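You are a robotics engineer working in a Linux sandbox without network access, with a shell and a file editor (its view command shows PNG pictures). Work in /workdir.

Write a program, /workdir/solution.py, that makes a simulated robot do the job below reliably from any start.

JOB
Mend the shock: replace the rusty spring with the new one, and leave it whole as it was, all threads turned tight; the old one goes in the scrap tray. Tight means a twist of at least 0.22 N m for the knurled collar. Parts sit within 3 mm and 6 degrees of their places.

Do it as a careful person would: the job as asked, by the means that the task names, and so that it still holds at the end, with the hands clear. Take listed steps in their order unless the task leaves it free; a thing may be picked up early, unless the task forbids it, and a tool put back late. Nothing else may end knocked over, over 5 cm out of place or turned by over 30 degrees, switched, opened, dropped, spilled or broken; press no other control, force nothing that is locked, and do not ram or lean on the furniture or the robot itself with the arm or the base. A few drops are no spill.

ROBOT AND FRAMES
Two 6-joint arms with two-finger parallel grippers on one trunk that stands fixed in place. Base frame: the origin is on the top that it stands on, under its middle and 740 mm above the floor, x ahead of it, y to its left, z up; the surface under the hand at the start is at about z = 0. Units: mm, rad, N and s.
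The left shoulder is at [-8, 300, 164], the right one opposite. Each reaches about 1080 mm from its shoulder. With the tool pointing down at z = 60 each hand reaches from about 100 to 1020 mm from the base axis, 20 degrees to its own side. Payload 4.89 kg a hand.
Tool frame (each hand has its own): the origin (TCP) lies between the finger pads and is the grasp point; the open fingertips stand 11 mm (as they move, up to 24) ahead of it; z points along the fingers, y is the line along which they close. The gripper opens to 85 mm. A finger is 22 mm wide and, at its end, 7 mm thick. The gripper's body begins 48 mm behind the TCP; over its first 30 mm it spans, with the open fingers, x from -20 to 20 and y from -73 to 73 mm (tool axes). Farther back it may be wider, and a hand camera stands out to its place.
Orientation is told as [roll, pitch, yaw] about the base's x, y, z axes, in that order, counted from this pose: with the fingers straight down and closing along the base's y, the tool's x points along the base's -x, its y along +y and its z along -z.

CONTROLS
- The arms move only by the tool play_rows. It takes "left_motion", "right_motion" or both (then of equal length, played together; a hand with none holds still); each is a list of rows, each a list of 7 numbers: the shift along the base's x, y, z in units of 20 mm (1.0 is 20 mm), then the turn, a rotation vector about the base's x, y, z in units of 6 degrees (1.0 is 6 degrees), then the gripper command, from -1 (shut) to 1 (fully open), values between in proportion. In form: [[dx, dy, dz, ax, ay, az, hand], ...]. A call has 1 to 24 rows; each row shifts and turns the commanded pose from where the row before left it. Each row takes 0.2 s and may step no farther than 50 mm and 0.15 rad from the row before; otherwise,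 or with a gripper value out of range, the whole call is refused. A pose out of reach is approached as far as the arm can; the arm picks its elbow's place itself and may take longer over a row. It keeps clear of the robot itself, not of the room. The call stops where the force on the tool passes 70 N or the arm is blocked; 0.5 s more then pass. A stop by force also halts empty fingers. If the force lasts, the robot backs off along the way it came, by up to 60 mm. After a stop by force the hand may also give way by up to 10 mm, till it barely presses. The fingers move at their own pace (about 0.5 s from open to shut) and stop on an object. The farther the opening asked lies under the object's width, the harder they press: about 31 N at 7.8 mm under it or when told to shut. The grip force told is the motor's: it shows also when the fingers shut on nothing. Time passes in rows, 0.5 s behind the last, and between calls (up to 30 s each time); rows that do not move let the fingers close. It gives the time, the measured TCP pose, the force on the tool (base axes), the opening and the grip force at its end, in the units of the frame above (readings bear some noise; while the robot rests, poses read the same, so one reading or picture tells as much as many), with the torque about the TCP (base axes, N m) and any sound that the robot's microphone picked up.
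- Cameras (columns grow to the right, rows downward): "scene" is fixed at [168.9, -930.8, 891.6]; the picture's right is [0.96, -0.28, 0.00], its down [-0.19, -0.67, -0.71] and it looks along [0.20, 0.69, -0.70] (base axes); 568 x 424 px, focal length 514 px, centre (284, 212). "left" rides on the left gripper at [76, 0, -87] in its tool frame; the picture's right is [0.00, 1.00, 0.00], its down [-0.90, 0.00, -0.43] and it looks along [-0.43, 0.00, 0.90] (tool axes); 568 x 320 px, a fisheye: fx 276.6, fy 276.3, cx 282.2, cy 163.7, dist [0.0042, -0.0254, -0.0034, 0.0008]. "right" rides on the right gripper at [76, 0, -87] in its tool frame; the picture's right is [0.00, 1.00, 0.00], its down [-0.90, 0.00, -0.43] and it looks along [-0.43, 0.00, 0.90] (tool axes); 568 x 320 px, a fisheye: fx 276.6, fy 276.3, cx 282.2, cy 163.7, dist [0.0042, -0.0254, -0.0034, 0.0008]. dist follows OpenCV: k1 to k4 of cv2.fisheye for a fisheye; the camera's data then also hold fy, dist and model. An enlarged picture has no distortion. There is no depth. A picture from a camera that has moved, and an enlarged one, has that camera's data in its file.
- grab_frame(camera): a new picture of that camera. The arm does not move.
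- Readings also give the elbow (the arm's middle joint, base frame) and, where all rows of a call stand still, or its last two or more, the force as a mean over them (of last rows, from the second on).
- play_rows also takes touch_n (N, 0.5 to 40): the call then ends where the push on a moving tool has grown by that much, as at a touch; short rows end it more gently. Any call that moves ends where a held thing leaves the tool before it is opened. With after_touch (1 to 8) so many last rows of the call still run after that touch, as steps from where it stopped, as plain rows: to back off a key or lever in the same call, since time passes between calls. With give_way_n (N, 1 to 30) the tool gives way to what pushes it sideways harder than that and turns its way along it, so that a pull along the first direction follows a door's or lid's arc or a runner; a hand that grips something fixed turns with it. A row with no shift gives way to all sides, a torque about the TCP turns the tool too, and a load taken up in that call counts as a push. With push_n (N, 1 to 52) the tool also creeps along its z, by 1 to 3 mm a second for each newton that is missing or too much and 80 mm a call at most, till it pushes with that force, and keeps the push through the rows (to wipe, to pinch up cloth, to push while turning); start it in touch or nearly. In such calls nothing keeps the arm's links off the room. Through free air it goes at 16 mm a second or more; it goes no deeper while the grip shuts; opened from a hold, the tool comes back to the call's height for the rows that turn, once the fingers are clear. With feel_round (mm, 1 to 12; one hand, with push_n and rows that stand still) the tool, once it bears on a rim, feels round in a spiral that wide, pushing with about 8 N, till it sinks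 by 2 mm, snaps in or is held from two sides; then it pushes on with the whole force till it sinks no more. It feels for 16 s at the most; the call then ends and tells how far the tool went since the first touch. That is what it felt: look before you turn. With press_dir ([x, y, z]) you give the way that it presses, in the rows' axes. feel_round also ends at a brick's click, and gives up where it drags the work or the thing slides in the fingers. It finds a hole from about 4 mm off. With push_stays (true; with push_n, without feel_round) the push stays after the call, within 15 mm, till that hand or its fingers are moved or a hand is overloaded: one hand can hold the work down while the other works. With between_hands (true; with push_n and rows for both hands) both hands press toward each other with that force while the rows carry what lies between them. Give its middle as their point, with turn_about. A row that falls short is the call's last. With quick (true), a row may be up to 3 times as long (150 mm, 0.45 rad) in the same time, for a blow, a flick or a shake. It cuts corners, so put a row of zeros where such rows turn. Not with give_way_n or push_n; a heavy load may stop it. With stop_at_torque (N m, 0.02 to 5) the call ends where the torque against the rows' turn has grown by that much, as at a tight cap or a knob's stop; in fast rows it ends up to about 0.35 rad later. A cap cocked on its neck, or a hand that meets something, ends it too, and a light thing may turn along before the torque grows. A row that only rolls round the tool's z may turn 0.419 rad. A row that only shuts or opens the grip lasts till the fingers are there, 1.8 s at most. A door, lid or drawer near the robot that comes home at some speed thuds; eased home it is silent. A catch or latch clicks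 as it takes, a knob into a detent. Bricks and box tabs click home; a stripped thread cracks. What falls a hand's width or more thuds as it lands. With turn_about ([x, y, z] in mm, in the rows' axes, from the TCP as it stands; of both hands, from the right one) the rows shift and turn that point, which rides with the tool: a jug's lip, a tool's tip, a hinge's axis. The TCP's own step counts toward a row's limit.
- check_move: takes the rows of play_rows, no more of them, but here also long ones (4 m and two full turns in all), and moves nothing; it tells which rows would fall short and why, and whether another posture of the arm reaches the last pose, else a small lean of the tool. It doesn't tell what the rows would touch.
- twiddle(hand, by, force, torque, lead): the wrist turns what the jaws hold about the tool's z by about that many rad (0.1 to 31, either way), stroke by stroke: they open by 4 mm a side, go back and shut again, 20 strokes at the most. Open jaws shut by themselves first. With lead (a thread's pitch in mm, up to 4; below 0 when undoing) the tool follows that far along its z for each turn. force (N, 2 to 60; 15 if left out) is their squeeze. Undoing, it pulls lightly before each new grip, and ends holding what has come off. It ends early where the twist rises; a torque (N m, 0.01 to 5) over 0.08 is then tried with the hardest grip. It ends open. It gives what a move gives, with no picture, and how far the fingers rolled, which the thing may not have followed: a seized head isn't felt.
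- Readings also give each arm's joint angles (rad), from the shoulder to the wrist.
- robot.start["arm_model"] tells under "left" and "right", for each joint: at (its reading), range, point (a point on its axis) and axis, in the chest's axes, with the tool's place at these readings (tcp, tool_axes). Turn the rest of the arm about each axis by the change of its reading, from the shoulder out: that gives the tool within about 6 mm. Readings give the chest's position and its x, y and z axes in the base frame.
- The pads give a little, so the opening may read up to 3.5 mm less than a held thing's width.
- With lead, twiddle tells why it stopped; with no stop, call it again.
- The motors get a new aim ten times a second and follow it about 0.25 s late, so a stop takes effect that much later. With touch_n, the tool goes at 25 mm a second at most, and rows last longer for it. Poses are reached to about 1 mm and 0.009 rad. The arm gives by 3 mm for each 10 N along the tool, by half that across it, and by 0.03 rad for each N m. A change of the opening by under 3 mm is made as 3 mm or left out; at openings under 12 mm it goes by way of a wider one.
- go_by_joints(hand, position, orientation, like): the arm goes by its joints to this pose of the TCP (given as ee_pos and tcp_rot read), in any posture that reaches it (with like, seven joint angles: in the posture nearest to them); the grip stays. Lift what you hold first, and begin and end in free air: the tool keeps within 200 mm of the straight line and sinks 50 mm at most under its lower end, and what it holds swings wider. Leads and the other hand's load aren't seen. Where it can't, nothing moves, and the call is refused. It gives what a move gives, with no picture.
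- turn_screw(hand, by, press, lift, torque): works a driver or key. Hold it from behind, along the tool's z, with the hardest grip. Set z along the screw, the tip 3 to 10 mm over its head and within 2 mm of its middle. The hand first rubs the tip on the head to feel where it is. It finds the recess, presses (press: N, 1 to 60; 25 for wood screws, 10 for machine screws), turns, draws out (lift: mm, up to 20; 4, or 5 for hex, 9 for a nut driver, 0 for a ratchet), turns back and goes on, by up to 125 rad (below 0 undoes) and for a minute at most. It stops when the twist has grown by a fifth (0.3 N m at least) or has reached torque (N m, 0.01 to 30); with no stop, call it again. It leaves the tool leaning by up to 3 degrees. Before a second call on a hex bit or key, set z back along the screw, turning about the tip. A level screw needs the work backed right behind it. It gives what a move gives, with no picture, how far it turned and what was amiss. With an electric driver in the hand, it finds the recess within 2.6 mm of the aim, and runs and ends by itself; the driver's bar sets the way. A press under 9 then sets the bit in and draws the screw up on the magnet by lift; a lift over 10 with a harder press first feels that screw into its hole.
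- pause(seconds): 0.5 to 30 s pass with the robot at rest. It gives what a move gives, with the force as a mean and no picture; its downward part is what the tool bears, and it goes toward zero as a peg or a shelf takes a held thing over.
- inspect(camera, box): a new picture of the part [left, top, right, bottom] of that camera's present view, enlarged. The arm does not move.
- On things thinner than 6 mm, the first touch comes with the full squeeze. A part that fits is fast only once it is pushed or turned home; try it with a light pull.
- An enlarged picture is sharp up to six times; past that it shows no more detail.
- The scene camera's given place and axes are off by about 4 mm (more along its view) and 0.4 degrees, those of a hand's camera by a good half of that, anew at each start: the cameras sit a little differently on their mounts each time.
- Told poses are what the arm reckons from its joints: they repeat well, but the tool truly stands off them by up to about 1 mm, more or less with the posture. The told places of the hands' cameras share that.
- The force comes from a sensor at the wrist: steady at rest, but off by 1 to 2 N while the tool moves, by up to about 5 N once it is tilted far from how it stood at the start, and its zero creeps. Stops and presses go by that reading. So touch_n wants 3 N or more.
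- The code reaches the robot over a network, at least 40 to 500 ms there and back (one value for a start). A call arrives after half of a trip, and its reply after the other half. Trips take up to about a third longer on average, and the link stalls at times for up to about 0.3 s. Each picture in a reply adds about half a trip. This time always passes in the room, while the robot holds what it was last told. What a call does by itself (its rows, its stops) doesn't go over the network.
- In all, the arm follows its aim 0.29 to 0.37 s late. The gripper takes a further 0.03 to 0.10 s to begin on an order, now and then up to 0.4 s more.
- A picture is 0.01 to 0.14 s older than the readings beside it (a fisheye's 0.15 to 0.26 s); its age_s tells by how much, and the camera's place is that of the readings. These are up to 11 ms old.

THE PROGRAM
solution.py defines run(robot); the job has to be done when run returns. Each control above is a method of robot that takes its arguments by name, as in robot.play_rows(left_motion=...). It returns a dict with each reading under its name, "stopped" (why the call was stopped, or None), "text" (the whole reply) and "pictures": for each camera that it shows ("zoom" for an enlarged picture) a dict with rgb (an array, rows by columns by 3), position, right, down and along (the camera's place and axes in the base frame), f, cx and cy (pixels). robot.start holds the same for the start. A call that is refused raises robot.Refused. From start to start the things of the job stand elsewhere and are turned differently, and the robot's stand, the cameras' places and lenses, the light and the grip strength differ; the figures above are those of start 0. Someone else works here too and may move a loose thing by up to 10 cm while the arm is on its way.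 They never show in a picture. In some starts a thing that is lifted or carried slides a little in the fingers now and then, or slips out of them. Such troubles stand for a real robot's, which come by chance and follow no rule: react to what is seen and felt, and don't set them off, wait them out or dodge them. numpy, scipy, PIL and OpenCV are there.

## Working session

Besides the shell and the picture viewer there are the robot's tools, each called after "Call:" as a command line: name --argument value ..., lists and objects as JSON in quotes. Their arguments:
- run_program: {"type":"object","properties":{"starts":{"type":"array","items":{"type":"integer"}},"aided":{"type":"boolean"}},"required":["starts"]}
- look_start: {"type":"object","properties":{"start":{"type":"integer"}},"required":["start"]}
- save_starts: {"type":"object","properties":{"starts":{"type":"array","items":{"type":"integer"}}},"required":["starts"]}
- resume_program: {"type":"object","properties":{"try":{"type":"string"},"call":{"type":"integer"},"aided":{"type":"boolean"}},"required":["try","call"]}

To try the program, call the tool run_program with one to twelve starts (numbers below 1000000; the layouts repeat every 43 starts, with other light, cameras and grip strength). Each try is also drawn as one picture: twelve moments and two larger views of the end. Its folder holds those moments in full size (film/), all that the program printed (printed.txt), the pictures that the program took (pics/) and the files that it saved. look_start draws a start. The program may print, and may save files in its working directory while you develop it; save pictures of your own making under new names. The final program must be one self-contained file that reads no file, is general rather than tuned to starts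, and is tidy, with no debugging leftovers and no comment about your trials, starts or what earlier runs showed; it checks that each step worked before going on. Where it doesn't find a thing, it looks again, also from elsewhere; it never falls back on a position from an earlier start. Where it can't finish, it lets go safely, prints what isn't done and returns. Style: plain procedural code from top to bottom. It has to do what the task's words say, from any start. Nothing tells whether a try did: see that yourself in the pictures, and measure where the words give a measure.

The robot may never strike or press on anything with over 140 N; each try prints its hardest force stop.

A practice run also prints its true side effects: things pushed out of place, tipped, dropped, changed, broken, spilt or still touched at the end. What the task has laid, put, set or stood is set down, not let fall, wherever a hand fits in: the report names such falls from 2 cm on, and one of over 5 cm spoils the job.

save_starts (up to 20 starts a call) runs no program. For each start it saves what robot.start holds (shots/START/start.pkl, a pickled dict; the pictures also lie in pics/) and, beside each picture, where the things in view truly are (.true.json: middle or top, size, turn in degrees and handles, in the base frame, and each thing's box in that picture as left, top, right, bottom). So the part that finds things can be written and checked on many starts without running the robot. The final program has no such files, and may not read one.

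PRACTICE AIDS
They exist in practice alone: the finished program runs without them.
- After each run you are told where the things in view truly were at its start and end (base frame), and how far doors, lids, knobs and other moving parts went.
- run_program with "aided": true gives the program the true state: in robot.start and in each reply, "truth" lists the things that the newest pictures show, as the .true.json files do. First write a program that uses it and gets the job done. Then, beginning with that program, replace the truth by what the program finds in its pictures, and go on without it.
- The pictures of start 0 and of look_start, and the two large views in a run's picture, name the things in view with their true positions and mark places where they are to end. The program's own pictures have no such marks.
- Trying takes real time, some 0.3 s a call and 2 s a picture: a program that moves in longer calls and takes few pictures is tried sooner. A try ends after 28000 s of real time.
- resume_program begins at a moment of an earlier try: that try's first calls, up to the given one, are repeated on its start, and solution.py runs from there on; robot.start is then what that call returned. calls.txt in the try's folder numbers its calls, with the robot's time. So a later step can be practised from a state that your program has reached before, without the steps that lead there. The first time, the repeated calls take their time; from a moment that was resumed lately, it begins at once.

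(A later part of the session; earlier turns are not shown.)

Call:
run_program --starts '[40,41,42,201,202,203,204,205,206,207,208,209]'

```text
start 40: the program ran to its end; ended at 671 s after 373 calls; force stops 0; side effects: none; picture: runs/045_start40/film.png
truly, at the start (base frame, mm): new spring middle [400.0, -91.0, 48.0], turned 140.0 degrees; nylon washer middle [350.0, 50.0, 155.0], turned -90.0 degrees; knurled collar middle [350.0, 50.0, 166.0], turned -90.0 degrees; eye bush middle [350.0, 61.0, 195.0], turned 90.0 degrees; eye bush middle [350.0, 39.0, 195.0], turned 90.0 degrees; rusty spring middle [350.0, 50.0, 104.0], turned -90.0 degrees; shock scrap top [430.0, 330.0, 4.0], turned -90.0 degrees; leaflet middle [648.0, -227.0, 133.0], turned -72.0 degrees; scrap tray middle [430.0, 330.0, 18.0], turned -90.0 degrees
truly, at the end (base frame, mm): new spring middle [350.0, 50.0, 104.0], turned -88.0 degrees; nylon washer middle [350.0, 50.0, 155.0], turned -90.0 degrees; knurled collar middle [350.0, 50.0, 166.0], turned -169.0 degrees; eye bush middle [350.0, 61.0, 195.0], turned 180.0 degrees; eye bush middle [350.0, 39.0, 195.0], turned 0.0 degrees; rusty spring middle [431.0, 327.0, 52.0], turned -95.0 degrees; shock scrap top [430.0, 330.0, 4.0], turned -90.0 degrees
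The shock is mended and the rusty spring is in the scrap tray.

start 41: the program ran to its end; ended at 634 s after 385 calls; force stops 0; side effects: none; picture: runs/045_start41/film.png
truly, at the start (base frame, mm): new spring middle [253.0, -186.0, 48.0], turned 156.0 degrees; nylon washer middle [350.0, -50.0, 155.0], turned -90.0 degrees; knurled collar middle [350.0, -50.0, 166.0], turned -90.0 degrees; eye bush middle [350.0, -39.0, 195.0], turned 90.0 degrees; eye bush middle [350.0, -61.0, 195.0], turned 90.0 degrees; rusty spring middle [350.0, -50.0, 104.0], turned -90.0 degrees; shock scrap top [430.0, 230.0, 4.0], turned -90.0 degrees; leaflet middle [648.0, -195.0, 133.0], turned -74.0 degrees; scrap tray middle [430.0, 230.0, 18.0], turned -90.0 degrees
truly, at the end (base frame, mm): new spring middle [351.0, -50.0, 104.0], turned -92.0 degrees; nylon washer middle [350.0, -50.0, 155.0], turned -90.0 degrees; knurled collar middle [350.0, -50.0, 166.0], turned -173.0 degrees; eye bush middle [350.0, -39.0, 195.0], turned 0.0 degrees; eye bush middle [350.0, -61.0, 195.0], turned 180.0 degrees; rusty spring middle [432.0, 232.0, 52.0], turned -105.0 degrees; shock scrap top [430.0, 230.0, 4.0], turned -90.0 degrees
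The shock is mended and the rusty spring is in the scrap tray.

start 42: the program ran to its end; ended at 666 s after 387 calls; force stops 0; side effects: none; picture: runs/045_start42/film.png
truly, at the start (base frame, mm): new spring middle [312.0, 135.0, 48.0], turned -107.0 degrees; nylon washer middle [350.0, 50.0, 155.0], turned -90.0 degrees; knurled collar middle [350.0, 50.0, 166.0], turned -90.0 degrees; eye bush middle [350.0, 61.0, 195.0], turned 90.0 degrees; eye bush middle [350.0, 39.0, 195.0], turned 90.0 degrees; rusty spring middle [350.0, 50.0, 104.0], turned -90.0 degrees; shock scrap top [430.0, 330.0, 4.0], turned -90.0 degrees; wooden mallet middle [790.0, 550.0, 30.0], turned -82.0 degrees; leaflet middle [666.0, -226.0, 133.0], turned -87.0 degrees; scrap tray middle [430.0, 330.0, 18.0], turned -90.0 degrees
truly, at the end (base frame, mm): new spring middle [350.0, 49.0, 104.0], turned -94.0 degrees; nylon washer middle [350.0, 50.0, 155.0], turned -90.0 degrees; knurled collar middle [350.0, 50.0, 166.0], turned -170.0 degrees; eye bush middle [350.0, 61.0, 195.0], turned 180.0 degrees; eye bush middle [350.0, 39.0, 195.0], turned 0.0 degrees; rusty spring middle [431.0, 332.0, 52.0], turned -90.0 degrees; shock scrap top [430.0, 330.0, 4.0], turned -90.0 degrees
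The shock is mended and the rusty spring is in the scrap tray.

start 201: the program ran to its end; ended at 749 s after 428 calls; force stops 0; side effects: none; picture: runs/045_start201/film.png
truly, at the start (base frame, mm): new spring middle [208.0, -137.0, 48.0], turned -162.0 degrees; nylon washer middle [250.0, 50.0, 155.0], turned -90.0 degrees; knurled collar middle [250.0, 50.0, 166.0], turned -90.0 degrees; eye bush middle [250.0, 61.0, 195.0], turned 90.0 degrees; eye bush middle [250.0, 39.0, 195.0], turned 90.0 degrees; rusty spring middle [250.0, 50.0, 104.0], turned -90.0 degrees; shock scrap top [330.0, 330.0, 4.0], turned -90.0 degrees; leaflet middle [495.0, -132.0, 133.0], turned -94.0 degrees; scrap tray middle [330.0, 330.0, 18.0], turned -90.0 degrees
truly, at the end (base frame, mm): new spring middle [250.0, 50.0, 104.0], turned -97.0 degrees; nylon washer middle [250.0, 50.0, 155.0], turned -90.0 degrees; knurled collar middle [250.0, 50.0, 166.0], turned -179.0 degrees; eye bush middle [250.0, 61.0, 195.0], turned 180.0 degrees; eye bush middle [250.0, 39.0, 195.0], turned 0.0 degrees; rusty spring middle [333.0, 328.0, 52.0], turned -75.0 degrees; shock scrap top [330.0, 330.0, 4.0], turned -90.0 degrees; scrap tray middle [330.0, 330.0, 18.0], turned -90.0 degrees
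Trying to push in the second bush: the second bush is no longer where it was.
The shock is mended and the rusty spring is in the scrap tray.

start 202: the program ran to its end; ended at 643 s after 371 calls; force stops 0; side effects: none; picture: runs/045_start202/film.png
truly, at the start (base frame, mm): new spring middle [290.0, -113.0, 48.0], turned -140.0 degrees; nylon washer middle [250.0, 50.0, 155.0], turned -90.0 degrees; knurled collar middle [250.0, 50.0, 166.0], turned -90.0 degrees; eye bush middle [250.0, 61.0, 195.0], turned 90.0 degrees; eye bush middle [250.0, 39.0, 195.0], turned 90.0 degrees; rusty spring middle [250.0, 50.0, 104.0], turned -90.0 degrees; shock scrap top [330.0, 330.0, 4.0], turned -90.0 degrees; leaflet middle [571.0, -175.0, 133.0], turned -73.0 degrees; scrap tray middle [330.0, 330.0, 18.0], turned -90.0 degrees; wooden mallet middle [690.0, 550.0, 30.0], turned -82.0 degrees
truly, at the end (base frame, mm): new spring middle [249.0, 50.0, 104.0], turned -91.0 degrees; nylon washer middle [250.0, 50.0, 155.0], turned -90.0 degrees; knurled collar middle [250.0, 50.0, 166.0], turned -170.0 degrees; eye bush middle [250.0, 61.0, 195.0], turned 180.0 degrees; eye bush middle [250.0, 39.0, 195.0], turned 180.0 degrees; rusty spring middle [331.0, 331.0, 52.0], turned -75.0 degrees; shock scrap top [330.0, 330.0, 4.0], turned -90.0 degrees; scrap tray middle [330.0, 330.0, 18.0], turned -90.0 degrees
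The shock is mended and the rusty spring is in the scrap tray.

start 203: the program ran to its end; ended at 754 s after 427 calls; force stops 0; side effects: none; picture: runs/045_start203/film.png
truly, at the start (base frame, mm): new spring middle [171.0, 46.0, 48.0], turned 41.0 degrees; nylon washer middle [250.0, 50.0, 155.0], turned -90.0 degrees; knurled collar middle [250.0, 50.0, 166.0], turned -90.0 degrees; eye bush middle [250.0, 61.0, 195.0], turned 90.0 degrees; eye bush middle [250.0, 39.0, 195.0], turned 90.0 degrees; rusty spring middle [250.0, 50.0, 104.0], turned -90.0 degrees; shock scrap top [330.0, 330.0, 4.0], turned -90.0 degrees; leaflet middle [559.0, -97.0, 133.0], turned -108.0 degrees; wooden mallet middle [690.0, 550.0, 30.0], turned -82.0 degrees
truly, at the end (base frame, mm): new spring middle [250.0, 51.0, 104.0], turned -90.0 degrees; nylon washer middle [249.0, 50.0, 155.0], turned -74.0 degrees; knurled collar middle [250.0, 50.0, 166.0], turned -165.0 degrees; eye bush middle [250.0, 61.0, 195.0], turned 0.0 degrees; eye bush middle [250.0, 39.0, 195.0], turned 0.0 degrees; rusty spring middle [332.0, 331.0, 52.0], turned -75.0 degrees; shock scrap top [330.0, 330.0, 4.0], turned -90.0 degrees; scrap tray middle [330.0, 330.0, 18.0], turned -90.0 degrees
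Trying to push in the second bush: the fingers missed the second bush.
The shock is mended and the rusty spring is in the scrap tray.

start 204: the program ran to its end; ended at 818 s after 413 calls; force stops 0; side effects: none; picture: runs/045_start204/film.png
truly, at the start (base frame, mm): new spring middle [353.0, -268.0, 48.0], turned 161.0 degrees; nylon washer middle [350.0, -150.0, 155.0], turned -90.0 degrees; knurled collar middle [350.0, -150.0, 166.0], turned -90.0 degrees; eye bush middle [350.0, -139.0, 195.0], turned 90.0 degrees; eye bush middle [350.0, -161.0, 195.0], turned 90.0 degrees; rusty spring middle [350.0, -150.0, 104.0], turned -90.0 degrees; shock scrap top [430.0, 130.0, 4.0], turned -90.0 degrees; leaflet middle [659.0, -330.0, 133.0], turned -83.0 degrees; scrap tray middle [430.0, 130.0, 18.0], turned -90.0 degrees
truly, at the end (base frame, mm): new spring middle [350.0, -150.0, 104.0], turned -90.0 degrees; nylon washer middle [350.0, -150.0, 155.0], turned -90.0 degrees; knurled collar middle [350.0, -150.0, 166.0], turned -153.0 degrees; eye bush middle [350.0, -139.0, 195.0], turned 0.0 degrees; eye bush middle [350.0, -161.0, 195.0], turned 0.0 degrees; rusty spring middle [432.0, 126.0, 52.0], turned -106.0 degrees; shock scrap top [430.0, 130.0, 4.0], turned -90.0 degrees
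Trying to screw the collar tight: the collar is no longer where it was.
The shock is mended and the rusty spring is in the scrap tray.

start 205: the program ran to its end; ended at 786 s after 398 calls; force stops 0; side effects: none; picture: runs/045_start205/film.png
truly, at the start (base frame, mm): new spring middle [487.0, -154.0, 48.0], turned 119.0 degrees; nylon washer middle [350.0, -50.0, 155.0], turned -90.0 degrees; knurled collar middle [350.0, -50.0, 166.0], turned -90.0 degrees; eye bush middle [350.0, -39.0, 195.0], turned 90.0 degrees; eye bush middle [350.0, -61.0, 195.0], turned 90.0 degrees; rusty spring middle [350.0, -50.0, 104.0], turned -90.0 degrees; shock scrap top [430.0, 230.0, 4.0], turned -90.0 degrees; scrap tray middle [430.0, 230.0, 18.0], turned -90.0 degrees
truly, at the end (base frame, mm): new spring middle [350.0, -50.0, 104.0], turned -88.0 degrees; nylon washer middle [350.0, -50.0, 155.0], turned -89.0 degrees; knurled collar middle [350.0, -50.0, 166.0], turned -169.0 degrees; eye bush middle [350.0, -39.0, 195.0], turned 0.0 degrees; eye bush middle [350.0, -61.0, 195.0], turned 180.0 degrees; rusty spring middle [433.0, 230.0, 52.0], turned -105.0 degrees; shock scrap top [430.0, 230.0, 4.0], turned -90.0 degrees
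Trying to push in the first bush: the first bush is no longer where it was.
The shock is mended and the rusty spring is in the scrap tray.

start 206: the program ran to its end; ended at 1302 s after 598 calls; force stops 1, the hardest at 82 N; side effects: none; picture: runs/045_start206/film.png
truly, at the start (base frame, mm): new spring middle [198.0, -162.0, 48.0], turned 110.0 degrees; nylon washer middle [250.0, -50.0, 155.0], turned -90.0 degrees; knurled collar middle [250.0, -50.0, 166.0], turned -90.0 degrees; eye bush middle [250.0, -39.0, 195.0], turned 90.0 degrees; eye bush middle [250.0, -61.0, 195.0], turned 90.0 degrees; rusty spring middle [250.0, -50.0, 104.0], turned -90.0 degrees; shock scrap top [330.0, 230.0, 4.0], turned -90.0 degrees; leaflet middle [536.0, -226.0, 133.0], turned -94.0 degrees
truly, at the end (base frame, mm): new spring middle [250.0, -51.0, 104.0], turned -90.0 degrees; nylon washer middle [250.0, -50.0, 155.0], turned -90.0 degrees; knurled collar middle [250.0, -50.0, 166.0], turned 176.0 degrees; eye bush middle [250.0, -39.0, 195.0], turned 180.0 degrees; eye bush middle [250.0, -61.0, 195.0], turned 0.0 degrees; rusty spring middle [331.0, 231.0, 52.0], turned -106.0 degrees; shock scrap top [330.0, 230.0, 4.0], turned -90.0 degrees; scrap tray middle [330.0, 230.0, 18.0], turned -90.0 degrees
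Trying to push in the second bush: the fingers missed the second bush.
Trying to push in the second bush: the left hand was stopped: stopped in row 6 (left hand): the force on the tool passed its limit at 82 N (the readings are from after the stop); the commanded pose is now the measured one.
The shock is mended and the rusty spring is in the scrap tray.

start 207: the program ran to its end; ended at 864 s after 458 calls; force stops 0; side effects: none; picture: runs/045_start207/film.png
truly, at the start (base frame, mm): new spring middle [224.0, -89.0, 48.0], turned -130.0 degrees; nylon washer middle [250.0, 50.0, 155.0], turned -90.0 degrees; knurled collar middle [250.0, 50.0, 166.0], turned -90.0 degrees; eye bush middle [250.0, 61.0, 195.0], turned 90.0 degrees; eye bush middle [250.0, 39.0, 195.0], turned 90.0 degrees; rusty spring middle [250.0, 50.0, 104.0], turned -90.0 degrees; shock scrap top [330.0, 330.0, 4.0], turned -90.0 degrees; leaflet middle [471.0, -103.0, 133.0], turned -91.0 degrees; scrap tray middle [330.0, 330.0, 18.0], turned -90.0 degrees
truly, at the end (base frame, mm): new spring middle [249.0, 50.0, 104.0], turned -91.0 degrees; nylon washer middle [250.0, 50.0, 155.0], turned -90.0 degrees; knurled collar middle [250.0, 50.0, 166.0], turned -151.0 degrees; eye bush middle [250.0, 61.0, 195.0], turned 180.0 degrees; eye bush middle [250.0, 39.0, 195.0], turned 0.0 degrees; rusty spring middle [333.0, 329.0, 52.0], turned -75.0 degrees; shock scrap top [330.0, 330.0, 4.0], turned -90.0 degrees; scrap tray middle [330.0, 330.0, 18.0], turned -90.0 degrees
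Trying to fit the new spring: the new spring catches on its way down.
The shock is mended and the rusty spring is in the scrap tray.

start 208: the program ran to its end; ended at 692 s after 411 calls; force stops 0; side effects: none; picture: runs/045_start208/film.png
truly, at the start (base frame, mm): new spring middle [291.0, -177.0, 48.0], turned -82.0 degrees; nylon washer middle [350.0, -50.0, 155.0], turned -90.0 degrees; knurled collar middle [350.0, -50.0, 166.0], turned -90.0 degrees; eye bush middle [350.0, -39.0, 195.0], turned 90.0 degrees; eye bush middle [350.0, -61.0, 195.0], turned 90.0 degrees; rusty spring middle [350.0, -50.0, 104.0], turned -90.0 degrees; shock scrap top [430.0, 230.0, 4.0], turned -90.0 degrees; leaflet middle [604.0, -231.0, 133.0], turned -70.0 degrees; scrap tray middle [430.0, 230.0, 18.0], turned -90.0 degrees
truly, at the end (base frame, mm): new spring middle [350.0, -50.0, 104.0], turned -90.0 degrees; nylon washer middle [350.0, -50.0, 155.0], turned -90.0 degrees; knurled collar middle [350.0, -50.0, 166.0], turned -118.0 degrees; eye bush middle [350.0, -39.0, 195.0], turned 180.0 degrees; eye bush middle [350.0, -61.0, 195.0], turned 0.0 degrees; rusty spring middle [431.0, 230.0, 52.0], turned -105.0 degrees; shock scrap top [430.0, 230.0, 4.0], turned -90.0 degrees
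Trying to push in the first bush: the first bush is not on its seat.
The shock is mended and the rusty spring is in the scrap tray.

start 209: the program ran to its end; ended at 718 s after 406 calls; force stops 0; side effects: none; picture: runs/045_start209/film.png
truly, at the start (base frame, mm): new spring middle [368.0, -14.0, 48.0], turned 25.0 degrees; nylon washer middle [350.0, -150.0, 155.0], turned -90.0 degrees; knurled collar middle [350.0, -150.0, 166.0], turned -90.0 degrees; eye bush middle [350.0, -139.0, 195.0], turned 90.0 degrees; eye bush middle [350.0, -161.0, 195.0], turned 90.0 degrees; rusty spring middle [350.0, -150.0, 104.0], turned -90.0 degrees; shock scrap top [430.0, 130.0, 4.0], turned -90.0 degrees; scrap tray middle [430.0, 130.0, 18.0], turned -90.0 degrees; leaflet middle [628.0, -400.0, 133.0], turned -74.0 degrees
truly, at the end (base frame, mm): new spring middle [349.0, -151.0, 104.0], turned -90.0 degrees; nylon washer middle [350.0, -150.0, 155.0], turned -84.0 degrees; knurled collar middle [350.0, -150.0, 166.0], turned -159.0 degrees; eye bush middle [350.0, -139.0, 195.0], turned 0.0 degrees; eye bush middle [350.0, -161.0, 195.0], turned 0.0 degrees; rusty spring middle [430.0, 129.0, 52.0], turned -105.0 degrees; shock scrap top [430.0, 130.0, 4.0], turned -90.0 degrees
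Trying to push in the second bush: the fingers missed the second bush.
The shock is mended and the rusty spring is in the scrap tray.
```

```bash
cd /workdir && md5sum solution.py final_v1.py.bak && ls runs | tail -15 && ls runs/045_start206 && cat runs/045_start206/printed.txt
```

```text
d4545545649aab0451aea68d46ed663a  solution.py
d4545545649aab0451aea68d46ed663a  final_v1.py.bak
044_start112
044_start113
044_start114
045_start201
045_start202
045_start203
045_start204
045_start205
045_start206
045_start207
045_start208
045_start209
045_start40
045_start41
045_start42
calls.txt
film
film.png
pics
printed.txt
solution.py
Trying to push in the second bush: the fingers missed the second bush.
Trying to push in the second bush: the left hand was stopped: stopped in row 6 (left hand): the force on the tool passed its limit at 82 N (the readings are from after the stop); the commanded pose is now the measured one.
The shock is mended and the rusty spring is in the scrap tray.
```

```bash
cd /workdir && grep -n -i -B12 -A12 "stopped" runs/045_start206/calls.txt | cut -c1-260 | head -150
```

```text
(no output)
```

```bash
cd /workdir && head -5 runs/045_start206/calls.txt | cut -c1-300; wc -l runs/045_start206/calls.txt; ls runs/045_start206/pics | wc -l; cat solution.py | sed -n 1,420p
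```

```text
1 2.2 s play_rows
2 4.7 s play_rows
3 8.9 s play_rows
4 9.8 s play_rows
5 9.8 s grab_frame
598 runs/045_start206/calls.txt
216
"""Mend the shock: swap its rusty spring for the new one.

The two eye bushes, the knurled collar and the nylon washer come off and are laid on free spots
of the bench. The rusty spring is stood in the scrap tray, the new one goes on, and the other
parts go back in reverse order. The left hand does the work; the right one only fetches what the
left cannot reach. Lengths are in mm, angles in rad, forces in N.
"""
import cv2
import numpy as np
from scipy.optimize import least_squares
from scipy.spatial.transform import Rotation

X, Y, Z = np.eye(3)
DOWN = np.diag([-1.0, 1.0, -1.0])
SIDE = {'left': 1, 'right': -1}
MAIN = 'left'

# Tubes (axis, from, to, outer radius, inner radius) that make up each shape, about its own middle.
# The middle of a bush is that of its thick part; the middle of the shock is that of its eye.
SHAPES = {
    'collar': [(2, -5.4, 5.4, 25.4, 16.3)],
    'washer': [(2, -4.0, 4.0, 24.9, 16.4)],
    'bush': [(2, -7.3, 7.3, 9.2, 2.9), (2, 7.3, 12.9, 5.7, 2.9)],
    'shock': [(1, -6.5, 6.5, 11.0, 6.0), (1, 6.5, 21.3, 9.2, 2.9), (1, -21.3, -6.5, 9.2, 2.9),
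              (2, -34.8, -24.0, 25.4, 16.3), (2, -43.6, -35.4, 24.9, 16.4), (2, -45.0, -24.0, 15.4, 0.0)],
    'body': [(1, -6.5, 6.5, 11.0, 0.0), (2, -20.0, -10.0, 10.0, 0.0), (2, -140.0, -20.0, 15.0, 0.0)],
}
SPRING_LENGTH, COIL_RADIUS, WIRE_RADIUS, COIL_TURNS, TWO_TURNS_WIDTH = 94.0, 20.8, 3.35, 6.48, 24.5
EYE_HEIGHT, TRAY_FLOOR, PLATE_TOP = 195.0, 4.0, 8.0
PLATE_CORNERS = np.array([[45.0, 59, 0], [-45, 59, 0], [-45, -59, 0], [45, -59, 0]])
BUSH_OFFSET, BUSHES_WIDTH = 13.9, 43.0
THREAD_LEAD = 1.5 / (2 * np.pi)
THREAD_ANGLE = 38.2
TIGHT_TORQUE = 0.4

# For each part: its shape and colour, its width in the jaws, the opening to pass over it, how far its
# middle lies ahead of the TCP when held, and the height of its middle on the bench and on the shock.
BUSH = dict(shape='bush', colour=None, width=18.7, opening=36, ahead=17.0, on_bench=9.3, on_shock=EYE_HEIGHT)
SPRING = dict(shape='spring', width=48.8, opening=68, ahead=58.0, on_bench=47.5, on_shock=103.6)
PARTS = {
    'first bush': dict(BUSH, side=1),
    'second bush': dict(BUSH, side=-1),
    'collar': dict(shape='collar', colour='blue', width=49.6, opening=64, ahead=17.7, on_bench=5.7, on_shock=165.7),
    'washer': dict(shape='washer', colour=None, width=50.0, opening=64, ahead=19.0, on_bench=4.3, on_shock=155.6),
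    'rusty spring': dict(SPRING, colour='rust'),
    'new spring': dict(SPRING, colour='red'),
}
BUSHES, RINGS = ('first bush', 'second bush'), ('collar', 'washer')

# Hue range in degrees and least saturation.
COLOURS = {'red': (-14, 11, 0.5), 'rust': (11, 33, 0.42), 'yellow': (33, 62, 0.55), 'blue': (-150, -118, 0.35)}

# The arm's links, the wrist's offset to the side, and the TCP's heights when it crosses the bench.
UPPER_ARM, FOREARM, WRIST_BEND, WRIST_TO_TCP, WRIST_OFFSET = 425.0, 392.0, 100.0, 242.0, 134.0
LOW, HIGH = 255.0, 345.0

state = {}


class Trouble(Exception):
    """A step did not work out."""


def unit(v):
    return v / np.maximum(np.linalg.norm(v, axis=-1, keepdims=True), 1e-9)


def rotation(vector):
    return Rotation.from_rotvec(vector).as_matrix()


def rotation_vector(matrix):
    return Rotation.from_matrix(matrix).as_rotvec()


def wrap(angle):
    return (angle + np.pi) % (2 * np.pi) - np.pi


def level(angle):
    return np.array([np.cos(angle), np.sin(angle), 0.0])


def all_round(count=24):
    return np.arange(count) * 2 * np.pi / count


def bearing(vector):
    return np.arctan2(vector[1], vector[0])


def at_height(point, z):
    return np.array([point[0], point[1], z], float)


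def apart(a, b):
    return np.hypot(a[..., 0] - b[..., 0], a[..., 1] - b[..., 1])


def facing(yaw, pitch=0.0):
    """The tool's axes with the fingers down, then pitched, then yawed."""
    return rotation(yaw * Z) @ rotation(pitch * Y) @ DOWN


def yaw_of(turn):
    return bearing(turn[:, 1]) - np.pi / 2


def on_side(way):
    """The axes of a part that lies with its own axis pointing this way."""
    return rotation(bearing(way) * Z) @ rotation(np.pi / 2 * Y)


def upright(turn):
    return bool(abs(turn[2, 2]) > 0.7)


def right_way_up(name, turn):
    """Whether the part's axis points as it does on the shock: level for a bush, upright for the others."""
    return upright(turn) != (name in BUSHES)


def jaw_widths(name, attitude):
    """The part's width in the jaws and the opening to pass over it, for this attitude in the tool's axes."""
    if PARTS[name]['shape'] == 'spring' and abs(attitude[1, 2]) > 0.7:
        return TWO_TURNS_WIDTH, TWO_TURNS_WIDTH + 3.5
    return PARTS[name]['width'], PARTS[name]['opening']


# ---------------------------------------------------------------- moving the arms

def command(control, **arguments):
    try:
        reply = getattr(state['robot'], control)(**arguments)
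    except state['robot'].Refused as refusal:
        raise Trouble(f'{control} was refused: {refusal}')
    if control not in ('grab_frame', 'inspect'):
        state['reply'] = reply
    return reply


def tcp(hand):
    return np.array(state['reply'][hand + '_ee_pos'], float)


def tool_axes(hand):
    return Rotation.from_euler('xyz', state['reply'][hand + '_tcp_rot']).as_matrix() @ DOWN


def force(hand):
    return np.array(state['reply'][hand + '_wrist_force'], float)


def jaw_gap(hand):
    return state['reply'][hand + '_grip_width']


def aim(hand):
    return state['aim'][hand][0]


def middle_yaw(hand, place, turn=DOWN):
    """The direction of the arm's plane, and so the yaw at which the last joint is in mid range."""
    out = place - WRIST_TO_TCP * turn[:, 2] - state['foot'][hand]
    return bearing(out) + SIDE[hand] * np.arcsin(min(WRIST_OFFSET / np.hypot(out[0], out[1]), 1.0))


def wrist_roll(hand, place, turn):
    return wrap(yaw_of(turn) - middle_yaw(hand, place, turn))


def swing_to(hand, place, turn):
    """The change of yaw from the present aim to this pose, the way round that the wrist allows."""
    before, after = (middle_yaw(hand, *pose) + wrist_roll(hand, *pose) for pose in (state['aim'][hand], (place, turn)))
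    return after - before


def forget(name):
    if state['lies'].get(name) is not None:
        state['last seen'][name] = state['lies'][name][0]
    state['lies'][name] = None


def play(hand, poses, rest=0, **options):
    """Lead the hand through the poses. True if a touch or a twist that was asked for stopped it."""
    poses = [state['aim'][hand]] + poses + poses[-1:] * rest
    grip = float(np.clip(state['opening'][hand] / 42.5 - 1, -1, 1))
    rows = [[float(v) for v in np.r_[(b[0] - a[0]) / 20, rotation_vector(b[1] @ a[1].T) / np.radians(6), grip]]
            for a, b in zip(poses, poses[1:])]
    for first in range(0, len(rows), 24):
        stopped = command('play_rows', **{hand + '_motion': rows[first:first + 24]}, **options)['stopped']
        state['aim'][hand] = poses[min(first + 24, len(rows))]
        short = 'out of reach' in state['reply']['text']
        if stopped or short:
            way = unit(poses[-1][0] - poses[0][0])
            if stopped and 'as was asked' in stopped and way.any():
                state['aim'][hand] = (poses[0][0] + way * (way @ (tcp(hand) - poses[0][0])), poses[-1][1])
            else:
                state['aim'][hand] = (tcp(hand), tool_axes(hand))
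            break
    name = state['held'][hand]
    if name and jaw_gap(hand) < jaw_widths(name, state['in hand'][1])[0] - 7:
        state['held'][hand], state['last seen'][name] = None, tcp(hand)
        state['fallen'].add(name)
        raise Trouble(f'the {name} slipped out of the fingers')
    if stopped and 'asked' not in stopped:
        raise Trouble(f'the {hand} hand was stopped: {stopped}')
    if short:
        raise Trouble(f'the {hand} hand fell short of its aim')
    return bool(stopped)


def path(hand, place, turn, step, bow=0.0):
    """Poses from the present aim to this one: the TCP goes in a straight line, or with a bow of 1 the wrist does."""
    place0, turn0 = state['aim'][hand]
    swing = swing_to(hand, place, turn)
    lean = rotation_vector(rotation(-swing * Z) @ turn @ turn0.T)
    angle = abs(swing) + np.linalg.norm(lean)
    length = np.linalg.norm(place - place0) + 1.5 * bow * WRIST_TO_TCP * angle
    count = int(np.ceil(max(length / step, angle / 0.14, 1)))
    poses = []
    for t in np.linspace(0, 1, count + 1)[1:]:
        now = rotation(t * swing * Z) @ rotation(t * lean) @ turn0
        bulge = at_height((now - turn0 - t * (turn - turn0))[:, 2], 0)
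        poses.append((place0 + t * (place - place0) + bow * WRIST_TO_TCP * bulge, now))
    return poses


def go(hand, place, turn=None, step=40.0, **options):
    """Move in a straight line."""
    return play(hand, path(hand, place, state['aim'][hand][1] if turn is None else turn, step), **options)


def spin(hand, angle, rise=0.0, rate=0.4, **options):
    """Roll the tool about its own axis, anticlockwise as seen from above."""
    place, turn = state['aim'][hand]
    up = -turn[:, 2]
    return play(hand, [(place + t * rise * up, rotation(t * angle * up) @ turn)
                       for t in np.linspace(0, 1, int(abs(angle) / rate) + 2)[1:]], **options)


def settle(hand, place, turn):
    """Go to a pose in free air and work off what the arm's friction leaves over."""
    go(hand, place, turn)
    for _ in range(3):
        twist = rotation_vector(tool_axes(hand) @ turn.T)
        if np.abs(tcp(hand) - place).max() < 0.8 and np.linalg.norm(twist) < 0.012:
            break
        state['aim'][hand] = (place + 0.7 * (tcp(hand) - place), rotation(0.6 * twist) @ turn)
        go(hand, place, turn)


def jaws(hand, opening):
    state['opening'][hand] = opening
    play(hand, [state['aim'][hand]])


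def travel(hand, place, turn, feel=False):
    """Go up, across above everything on the bench, and down; if asked, feeling for a touch on the way down."""
    name, (place0, turn0) = state['held'][hand], state['aim'][hand]
    leaning = max(turn[2, 2], turn0[2, 2]) > -0.97
    hemmed_in = state['open'][bench_cell(np.linspace(place0, place, 8))].min() < 130
    height = HIGH if leaning or hemmed_in or (name and PARTS[name]['shape'] == 'spring') else LOW
    if apart(place0, place) < 25 and np.linalg.norm(rotation_vector(turn @ turn0.T)) < 0.2 and not feel:
        height = max(place[2], place0[2])
    if place0[2] < height - 1:
        go(hand, at_height(place0, height))
    swing = swing_to(hand, aim(hand), turn)
    if not name and apart(place0, place) < 25 and abs(swing) > 0.5 and turn0[2, 2] < -0.9999:
        spin(hand, swing)
    paths = [path(hand, at_height(place, max(height, place[2])), turn, 40.0, bow) for bow in (0.0, 1.0)]
    play(hand, min(paths, key=lambda poses: np.mean([arm_balls(hand, *pose) is None for pose in poses])))
    if height > place[2] + 0.01 and (go(hand, place, step=5, touch_n=8) if feel else go(hand, place, step=25)):
        raise Trouble(f'the {hand} hand met something on its way down')


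def stand_by(hand, y):
    """Hold the hand high over the bench, with its camera looking down."""
    travel(hand, np.array([330.0, y, 450.0]), facing(0, 0.3))


def take_turn(hand):
    """Put this hand to work; the other arm first folds up over its own foot, out of the way."""
    for other in state['at work'] - {hand}:
        stand_by(other, 150 * SIDE[other])
        go(other, np.array([220.0, 70 * SIDE[other], 960.0]), facing(-SIDE[other] * np.pi / 4, -1.4))
        state['at work'].discard(other)
    if hand not in state['at work']:
        state['at work'].add(hand)
        go(hand, np.array([330.0, 150 * SIDE[hand], 450.0]), facing(0, 0.3))
    return hand


# ---------------------------------------------------------------- pictures

def picture(hand, raw):
    """A hand camera's picture, with the camera's place corrected by its measured mounting error."""
    axes = np.array([raw['right'], raw['down'], raw['along']], float)
    return dict(rgb=np.asarray(raw['rgb'], np.float32), axes=axes,
                eye=np.array(raw['position'], float) + state['mount'][hand] @ axes,
                f=np.array([raw['f'], raw.get('fy', raw['f'])], float),
                c=np.array([raw['cx'], raw['cy']], float), dist=raw.get('dist'))


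def project(pic, points):
    q = (np.asarray(points, float) - pic['eye']) @ pic['axes'].T
    if pic['dist'] is None:
        return q[..., :2] / np.maximum(q[..., 2:], 1.0) * pic['f'] + pic['c'] - 0.5
    off = np.maximum(np.hypot(q[..., 0], q[..., 1]), 1e-9)
    angle = np.minimum(np.arctan2(off, q[..., 2]), 1.5)
    bent = angle * np.polyval(list(pic['dist'])[::-1] + [1.0], angle ** 2)
    return q[..., :2] * (bent / off)[..., None] * pic['f'] + pic['c'] - 0.5


def wide_view(hand):
    return picture(hand, command('grab_frame', camera=hand)['pictures'][hand])


def close_view(hand, target, half):
    """An enlarged picture of what lies within half of the target."""
    lens, turn = state['lens'][hand], tool_axes(hand)
    camera = dict(lens, eye=tcp(hand) + turn @ lens['eye'], axes=lens['axes'] @ turn.T)
    size = np.array(lens['rgb'].shape[1::-1])
    span = int(np.clip(half * lens['f'][0] / np.linalg.norm(target - camera['eye']), 40, size[1] // 2 - 1))
    u, v = (int(c) for c in np.clip(project(camera, target), span, size - span))
    reply = command('inspect', camera=hand, box=[u - span, v - span, u + span, v + span])
    return picture(hand, reply['pictures']['zoom'])


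def balanced(pic):
    """The picture in hue, saturation and value, with the bench's grey as white."""
    if 'hsv' not in pic:
        rgb = cv2.GaussianBlur(pic['rgb'], (0, 0), 0.8)
        pixels = rgb[::3, ::3].reshape(-1, 3)
        grey = pixels[(pixels.min(1) > 0.7 * pixels.max(1)) & (pixels.max(1) > 45)]
        white = np.median(grey, axis=0) if len(grey) > 300 else np.full(3, 120.0)
        pic['hsv'] = cv2.cvtColor((rgb / white).astype(np.float32), cv2.COLOR_RGB2HSV)
    return pic['hsv']


def colour_mask(pic, colour):
    low, high, saturation = COLOURS[colour]
    hsv = balanced(pic)
    hue = (hsv[..., 0] + 180) % 360 - 180
    return ((hue > low) & (hue < high) & (hsv[..., 1] > saturation) & (hsv[..., 2] > 0.14)).astype(np.float32)


def sample(image, uv, outside=0.0):
    flat = uv.reshape(-1, 2).astype(np.float32)
    block = np.resize(flat, (len(flat) // 1024 + 1, 1024, 2))
    got = cv2.remap(image, block, None, cv2.INTER_LINEAR, borderValue=(outside,) * 3)
    return got.reshape((-1,) + image.shape[2:])[:len(flat)].reshape(uv.shape[:-1] + image.shape[2:])


def in_frame(pic, uv, margin=3):
    height, width = pic['rgb'].shape[:2]
    return np.all((uv > margin) & (uv < np.array([width, height]) - 1 - margin), axis=-1)


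# ---------------------------------------------------------------- outlines of the parts

def hidden_by(tubes, points, eye, depths):
    """Which points have one of the tubes in front of them, at one of these depths toward the eye."""
    rays = points[:, None] + unit(eye - points)[:, None] * depths[:, None]
    hidden = np.zeros(len(points), bool)
    for axis, low, high, outer, inner in tubes:
        along = rays[..., axis]
        off = np.sqrt(np.maximum((rays ** 2).sum(-1) - along ** 2, 0))
        hidden |= ((along > low - 0.05) & (along < high + 0.05) & (off < outer - 0.1) & (off > inner + 0.1)).any(1)
    return hidden


def tube_outline(tubes, eye):
    """Visible rim and contour points of a set of tubes, with their tangents, as seen from eye."""
    points, tangents = [], []
    for axis, low, high, outer, inner in tubes:
        w, u, v = np.roll(np.eye(3), -axis, axis=0)
        for radius in (outer, inner)[:1 + (inner > 0)]:
            a = np.linspace(0, 2 * np.pi, int(12 + 2 * radius), endpoint=False)[:, None]
            for end in (low, high):
                points.append(end * w + radius * (np.cos(a) * u + np.sin(a) * v))
                tangents.append(np.cos(a) * v - np.sin(a) * u)
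        off = np.hypot(eye @ u, eye @ v)
        if off > 1.2 * outer:
            along = np.linspace(low + 1, high - 1, int((high - low) / 2))[:, None]
            for a in np.arctan2(eye @ v, eye @ u) + np.array([-1, 1]) * np.arccos(outer / off):
                points.append(along * w + outer * (np.cos(a) * u + np.sin(a) * v))
                tangents.append(np.tile(w, (len(along), 1)))
    points, tangents = np.vstack(points), np.vstack(tangents)
    hidden = hidden_by(tubes, points, eye, np.r_[0.7:6:0.7, 6:60:1.5])
    return points[~hidden], tangents[~hidden]


def coil(turn):
    """The middle of the spring's wire, so many turns below its upper end."""
    drop = np.interp(turn, [0, 1, COIL_TURNS - 1, COIL_TURNS], [0, 7.2, SPRING_LENGTH - 7.2, SPRING_LENGTH])
    a = -2 * np.pi * turn
    return np.stack([COIL_RADIUS * np.cos(a), COIL_RADIUS * np.sin(a), SPRING_LENGTH / 2 - drop], -1)


def coil_outline(eye):
    """Visible contour points of the spring's wire, whose ends are ground flat, with their tangents."""
    turn = np.tile(np.arange(0.02, COIL_TURNS, 1 / 36), 2)
    middle, tangents = coil(turn), unit(coil(turn + 0.001) - coil(turn))
    side = WIRE_RADIUS * unit(np.cross(tangents, eye - middle)) * np.repeat([1, -1], len(turn) // 2)[:, None]
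    points = middle + side
    ground = np.abs(points[:, 2]) > SPRING_LENGTH / 2
    outward = unit(middle * [1, 1, 0])
    depth = np.sign(middle[:, 2]) * SPRING_LENGTH / 2 - middle[:, 2]
    half = np.sign((side * outward).sum(1)) * np.sqrt(np.maximum(WIRE_RADIUS ** 2 - depth ** 2, 0))
    points[ground] = (middle + half[:, None] * outward + depth[:, None] * Z)[ground]
    to_wire = coil(np.arange(0, COIL_TURNS, 1 / 60))[None] - points[:, None]
    ahead = np.einsum('pwk,pk->pw', to_wire, unit(eye - points))
    hidden = ((ahead > 1) & ((to_wire ** 2).sum(-1) - ahead ** 2 < (WIRE_RADIUS - 0.25) ** 2)).any(1)
    hidden &= ~(ground & (points[:, 2] * (eye[2] - points[:, 2]) > 0))
    return points[~hidden], tangents[~hidden]


def in_sight(pic, points):
    """Which points are not behind the shock's body, if the picture is one of the shock."""
```

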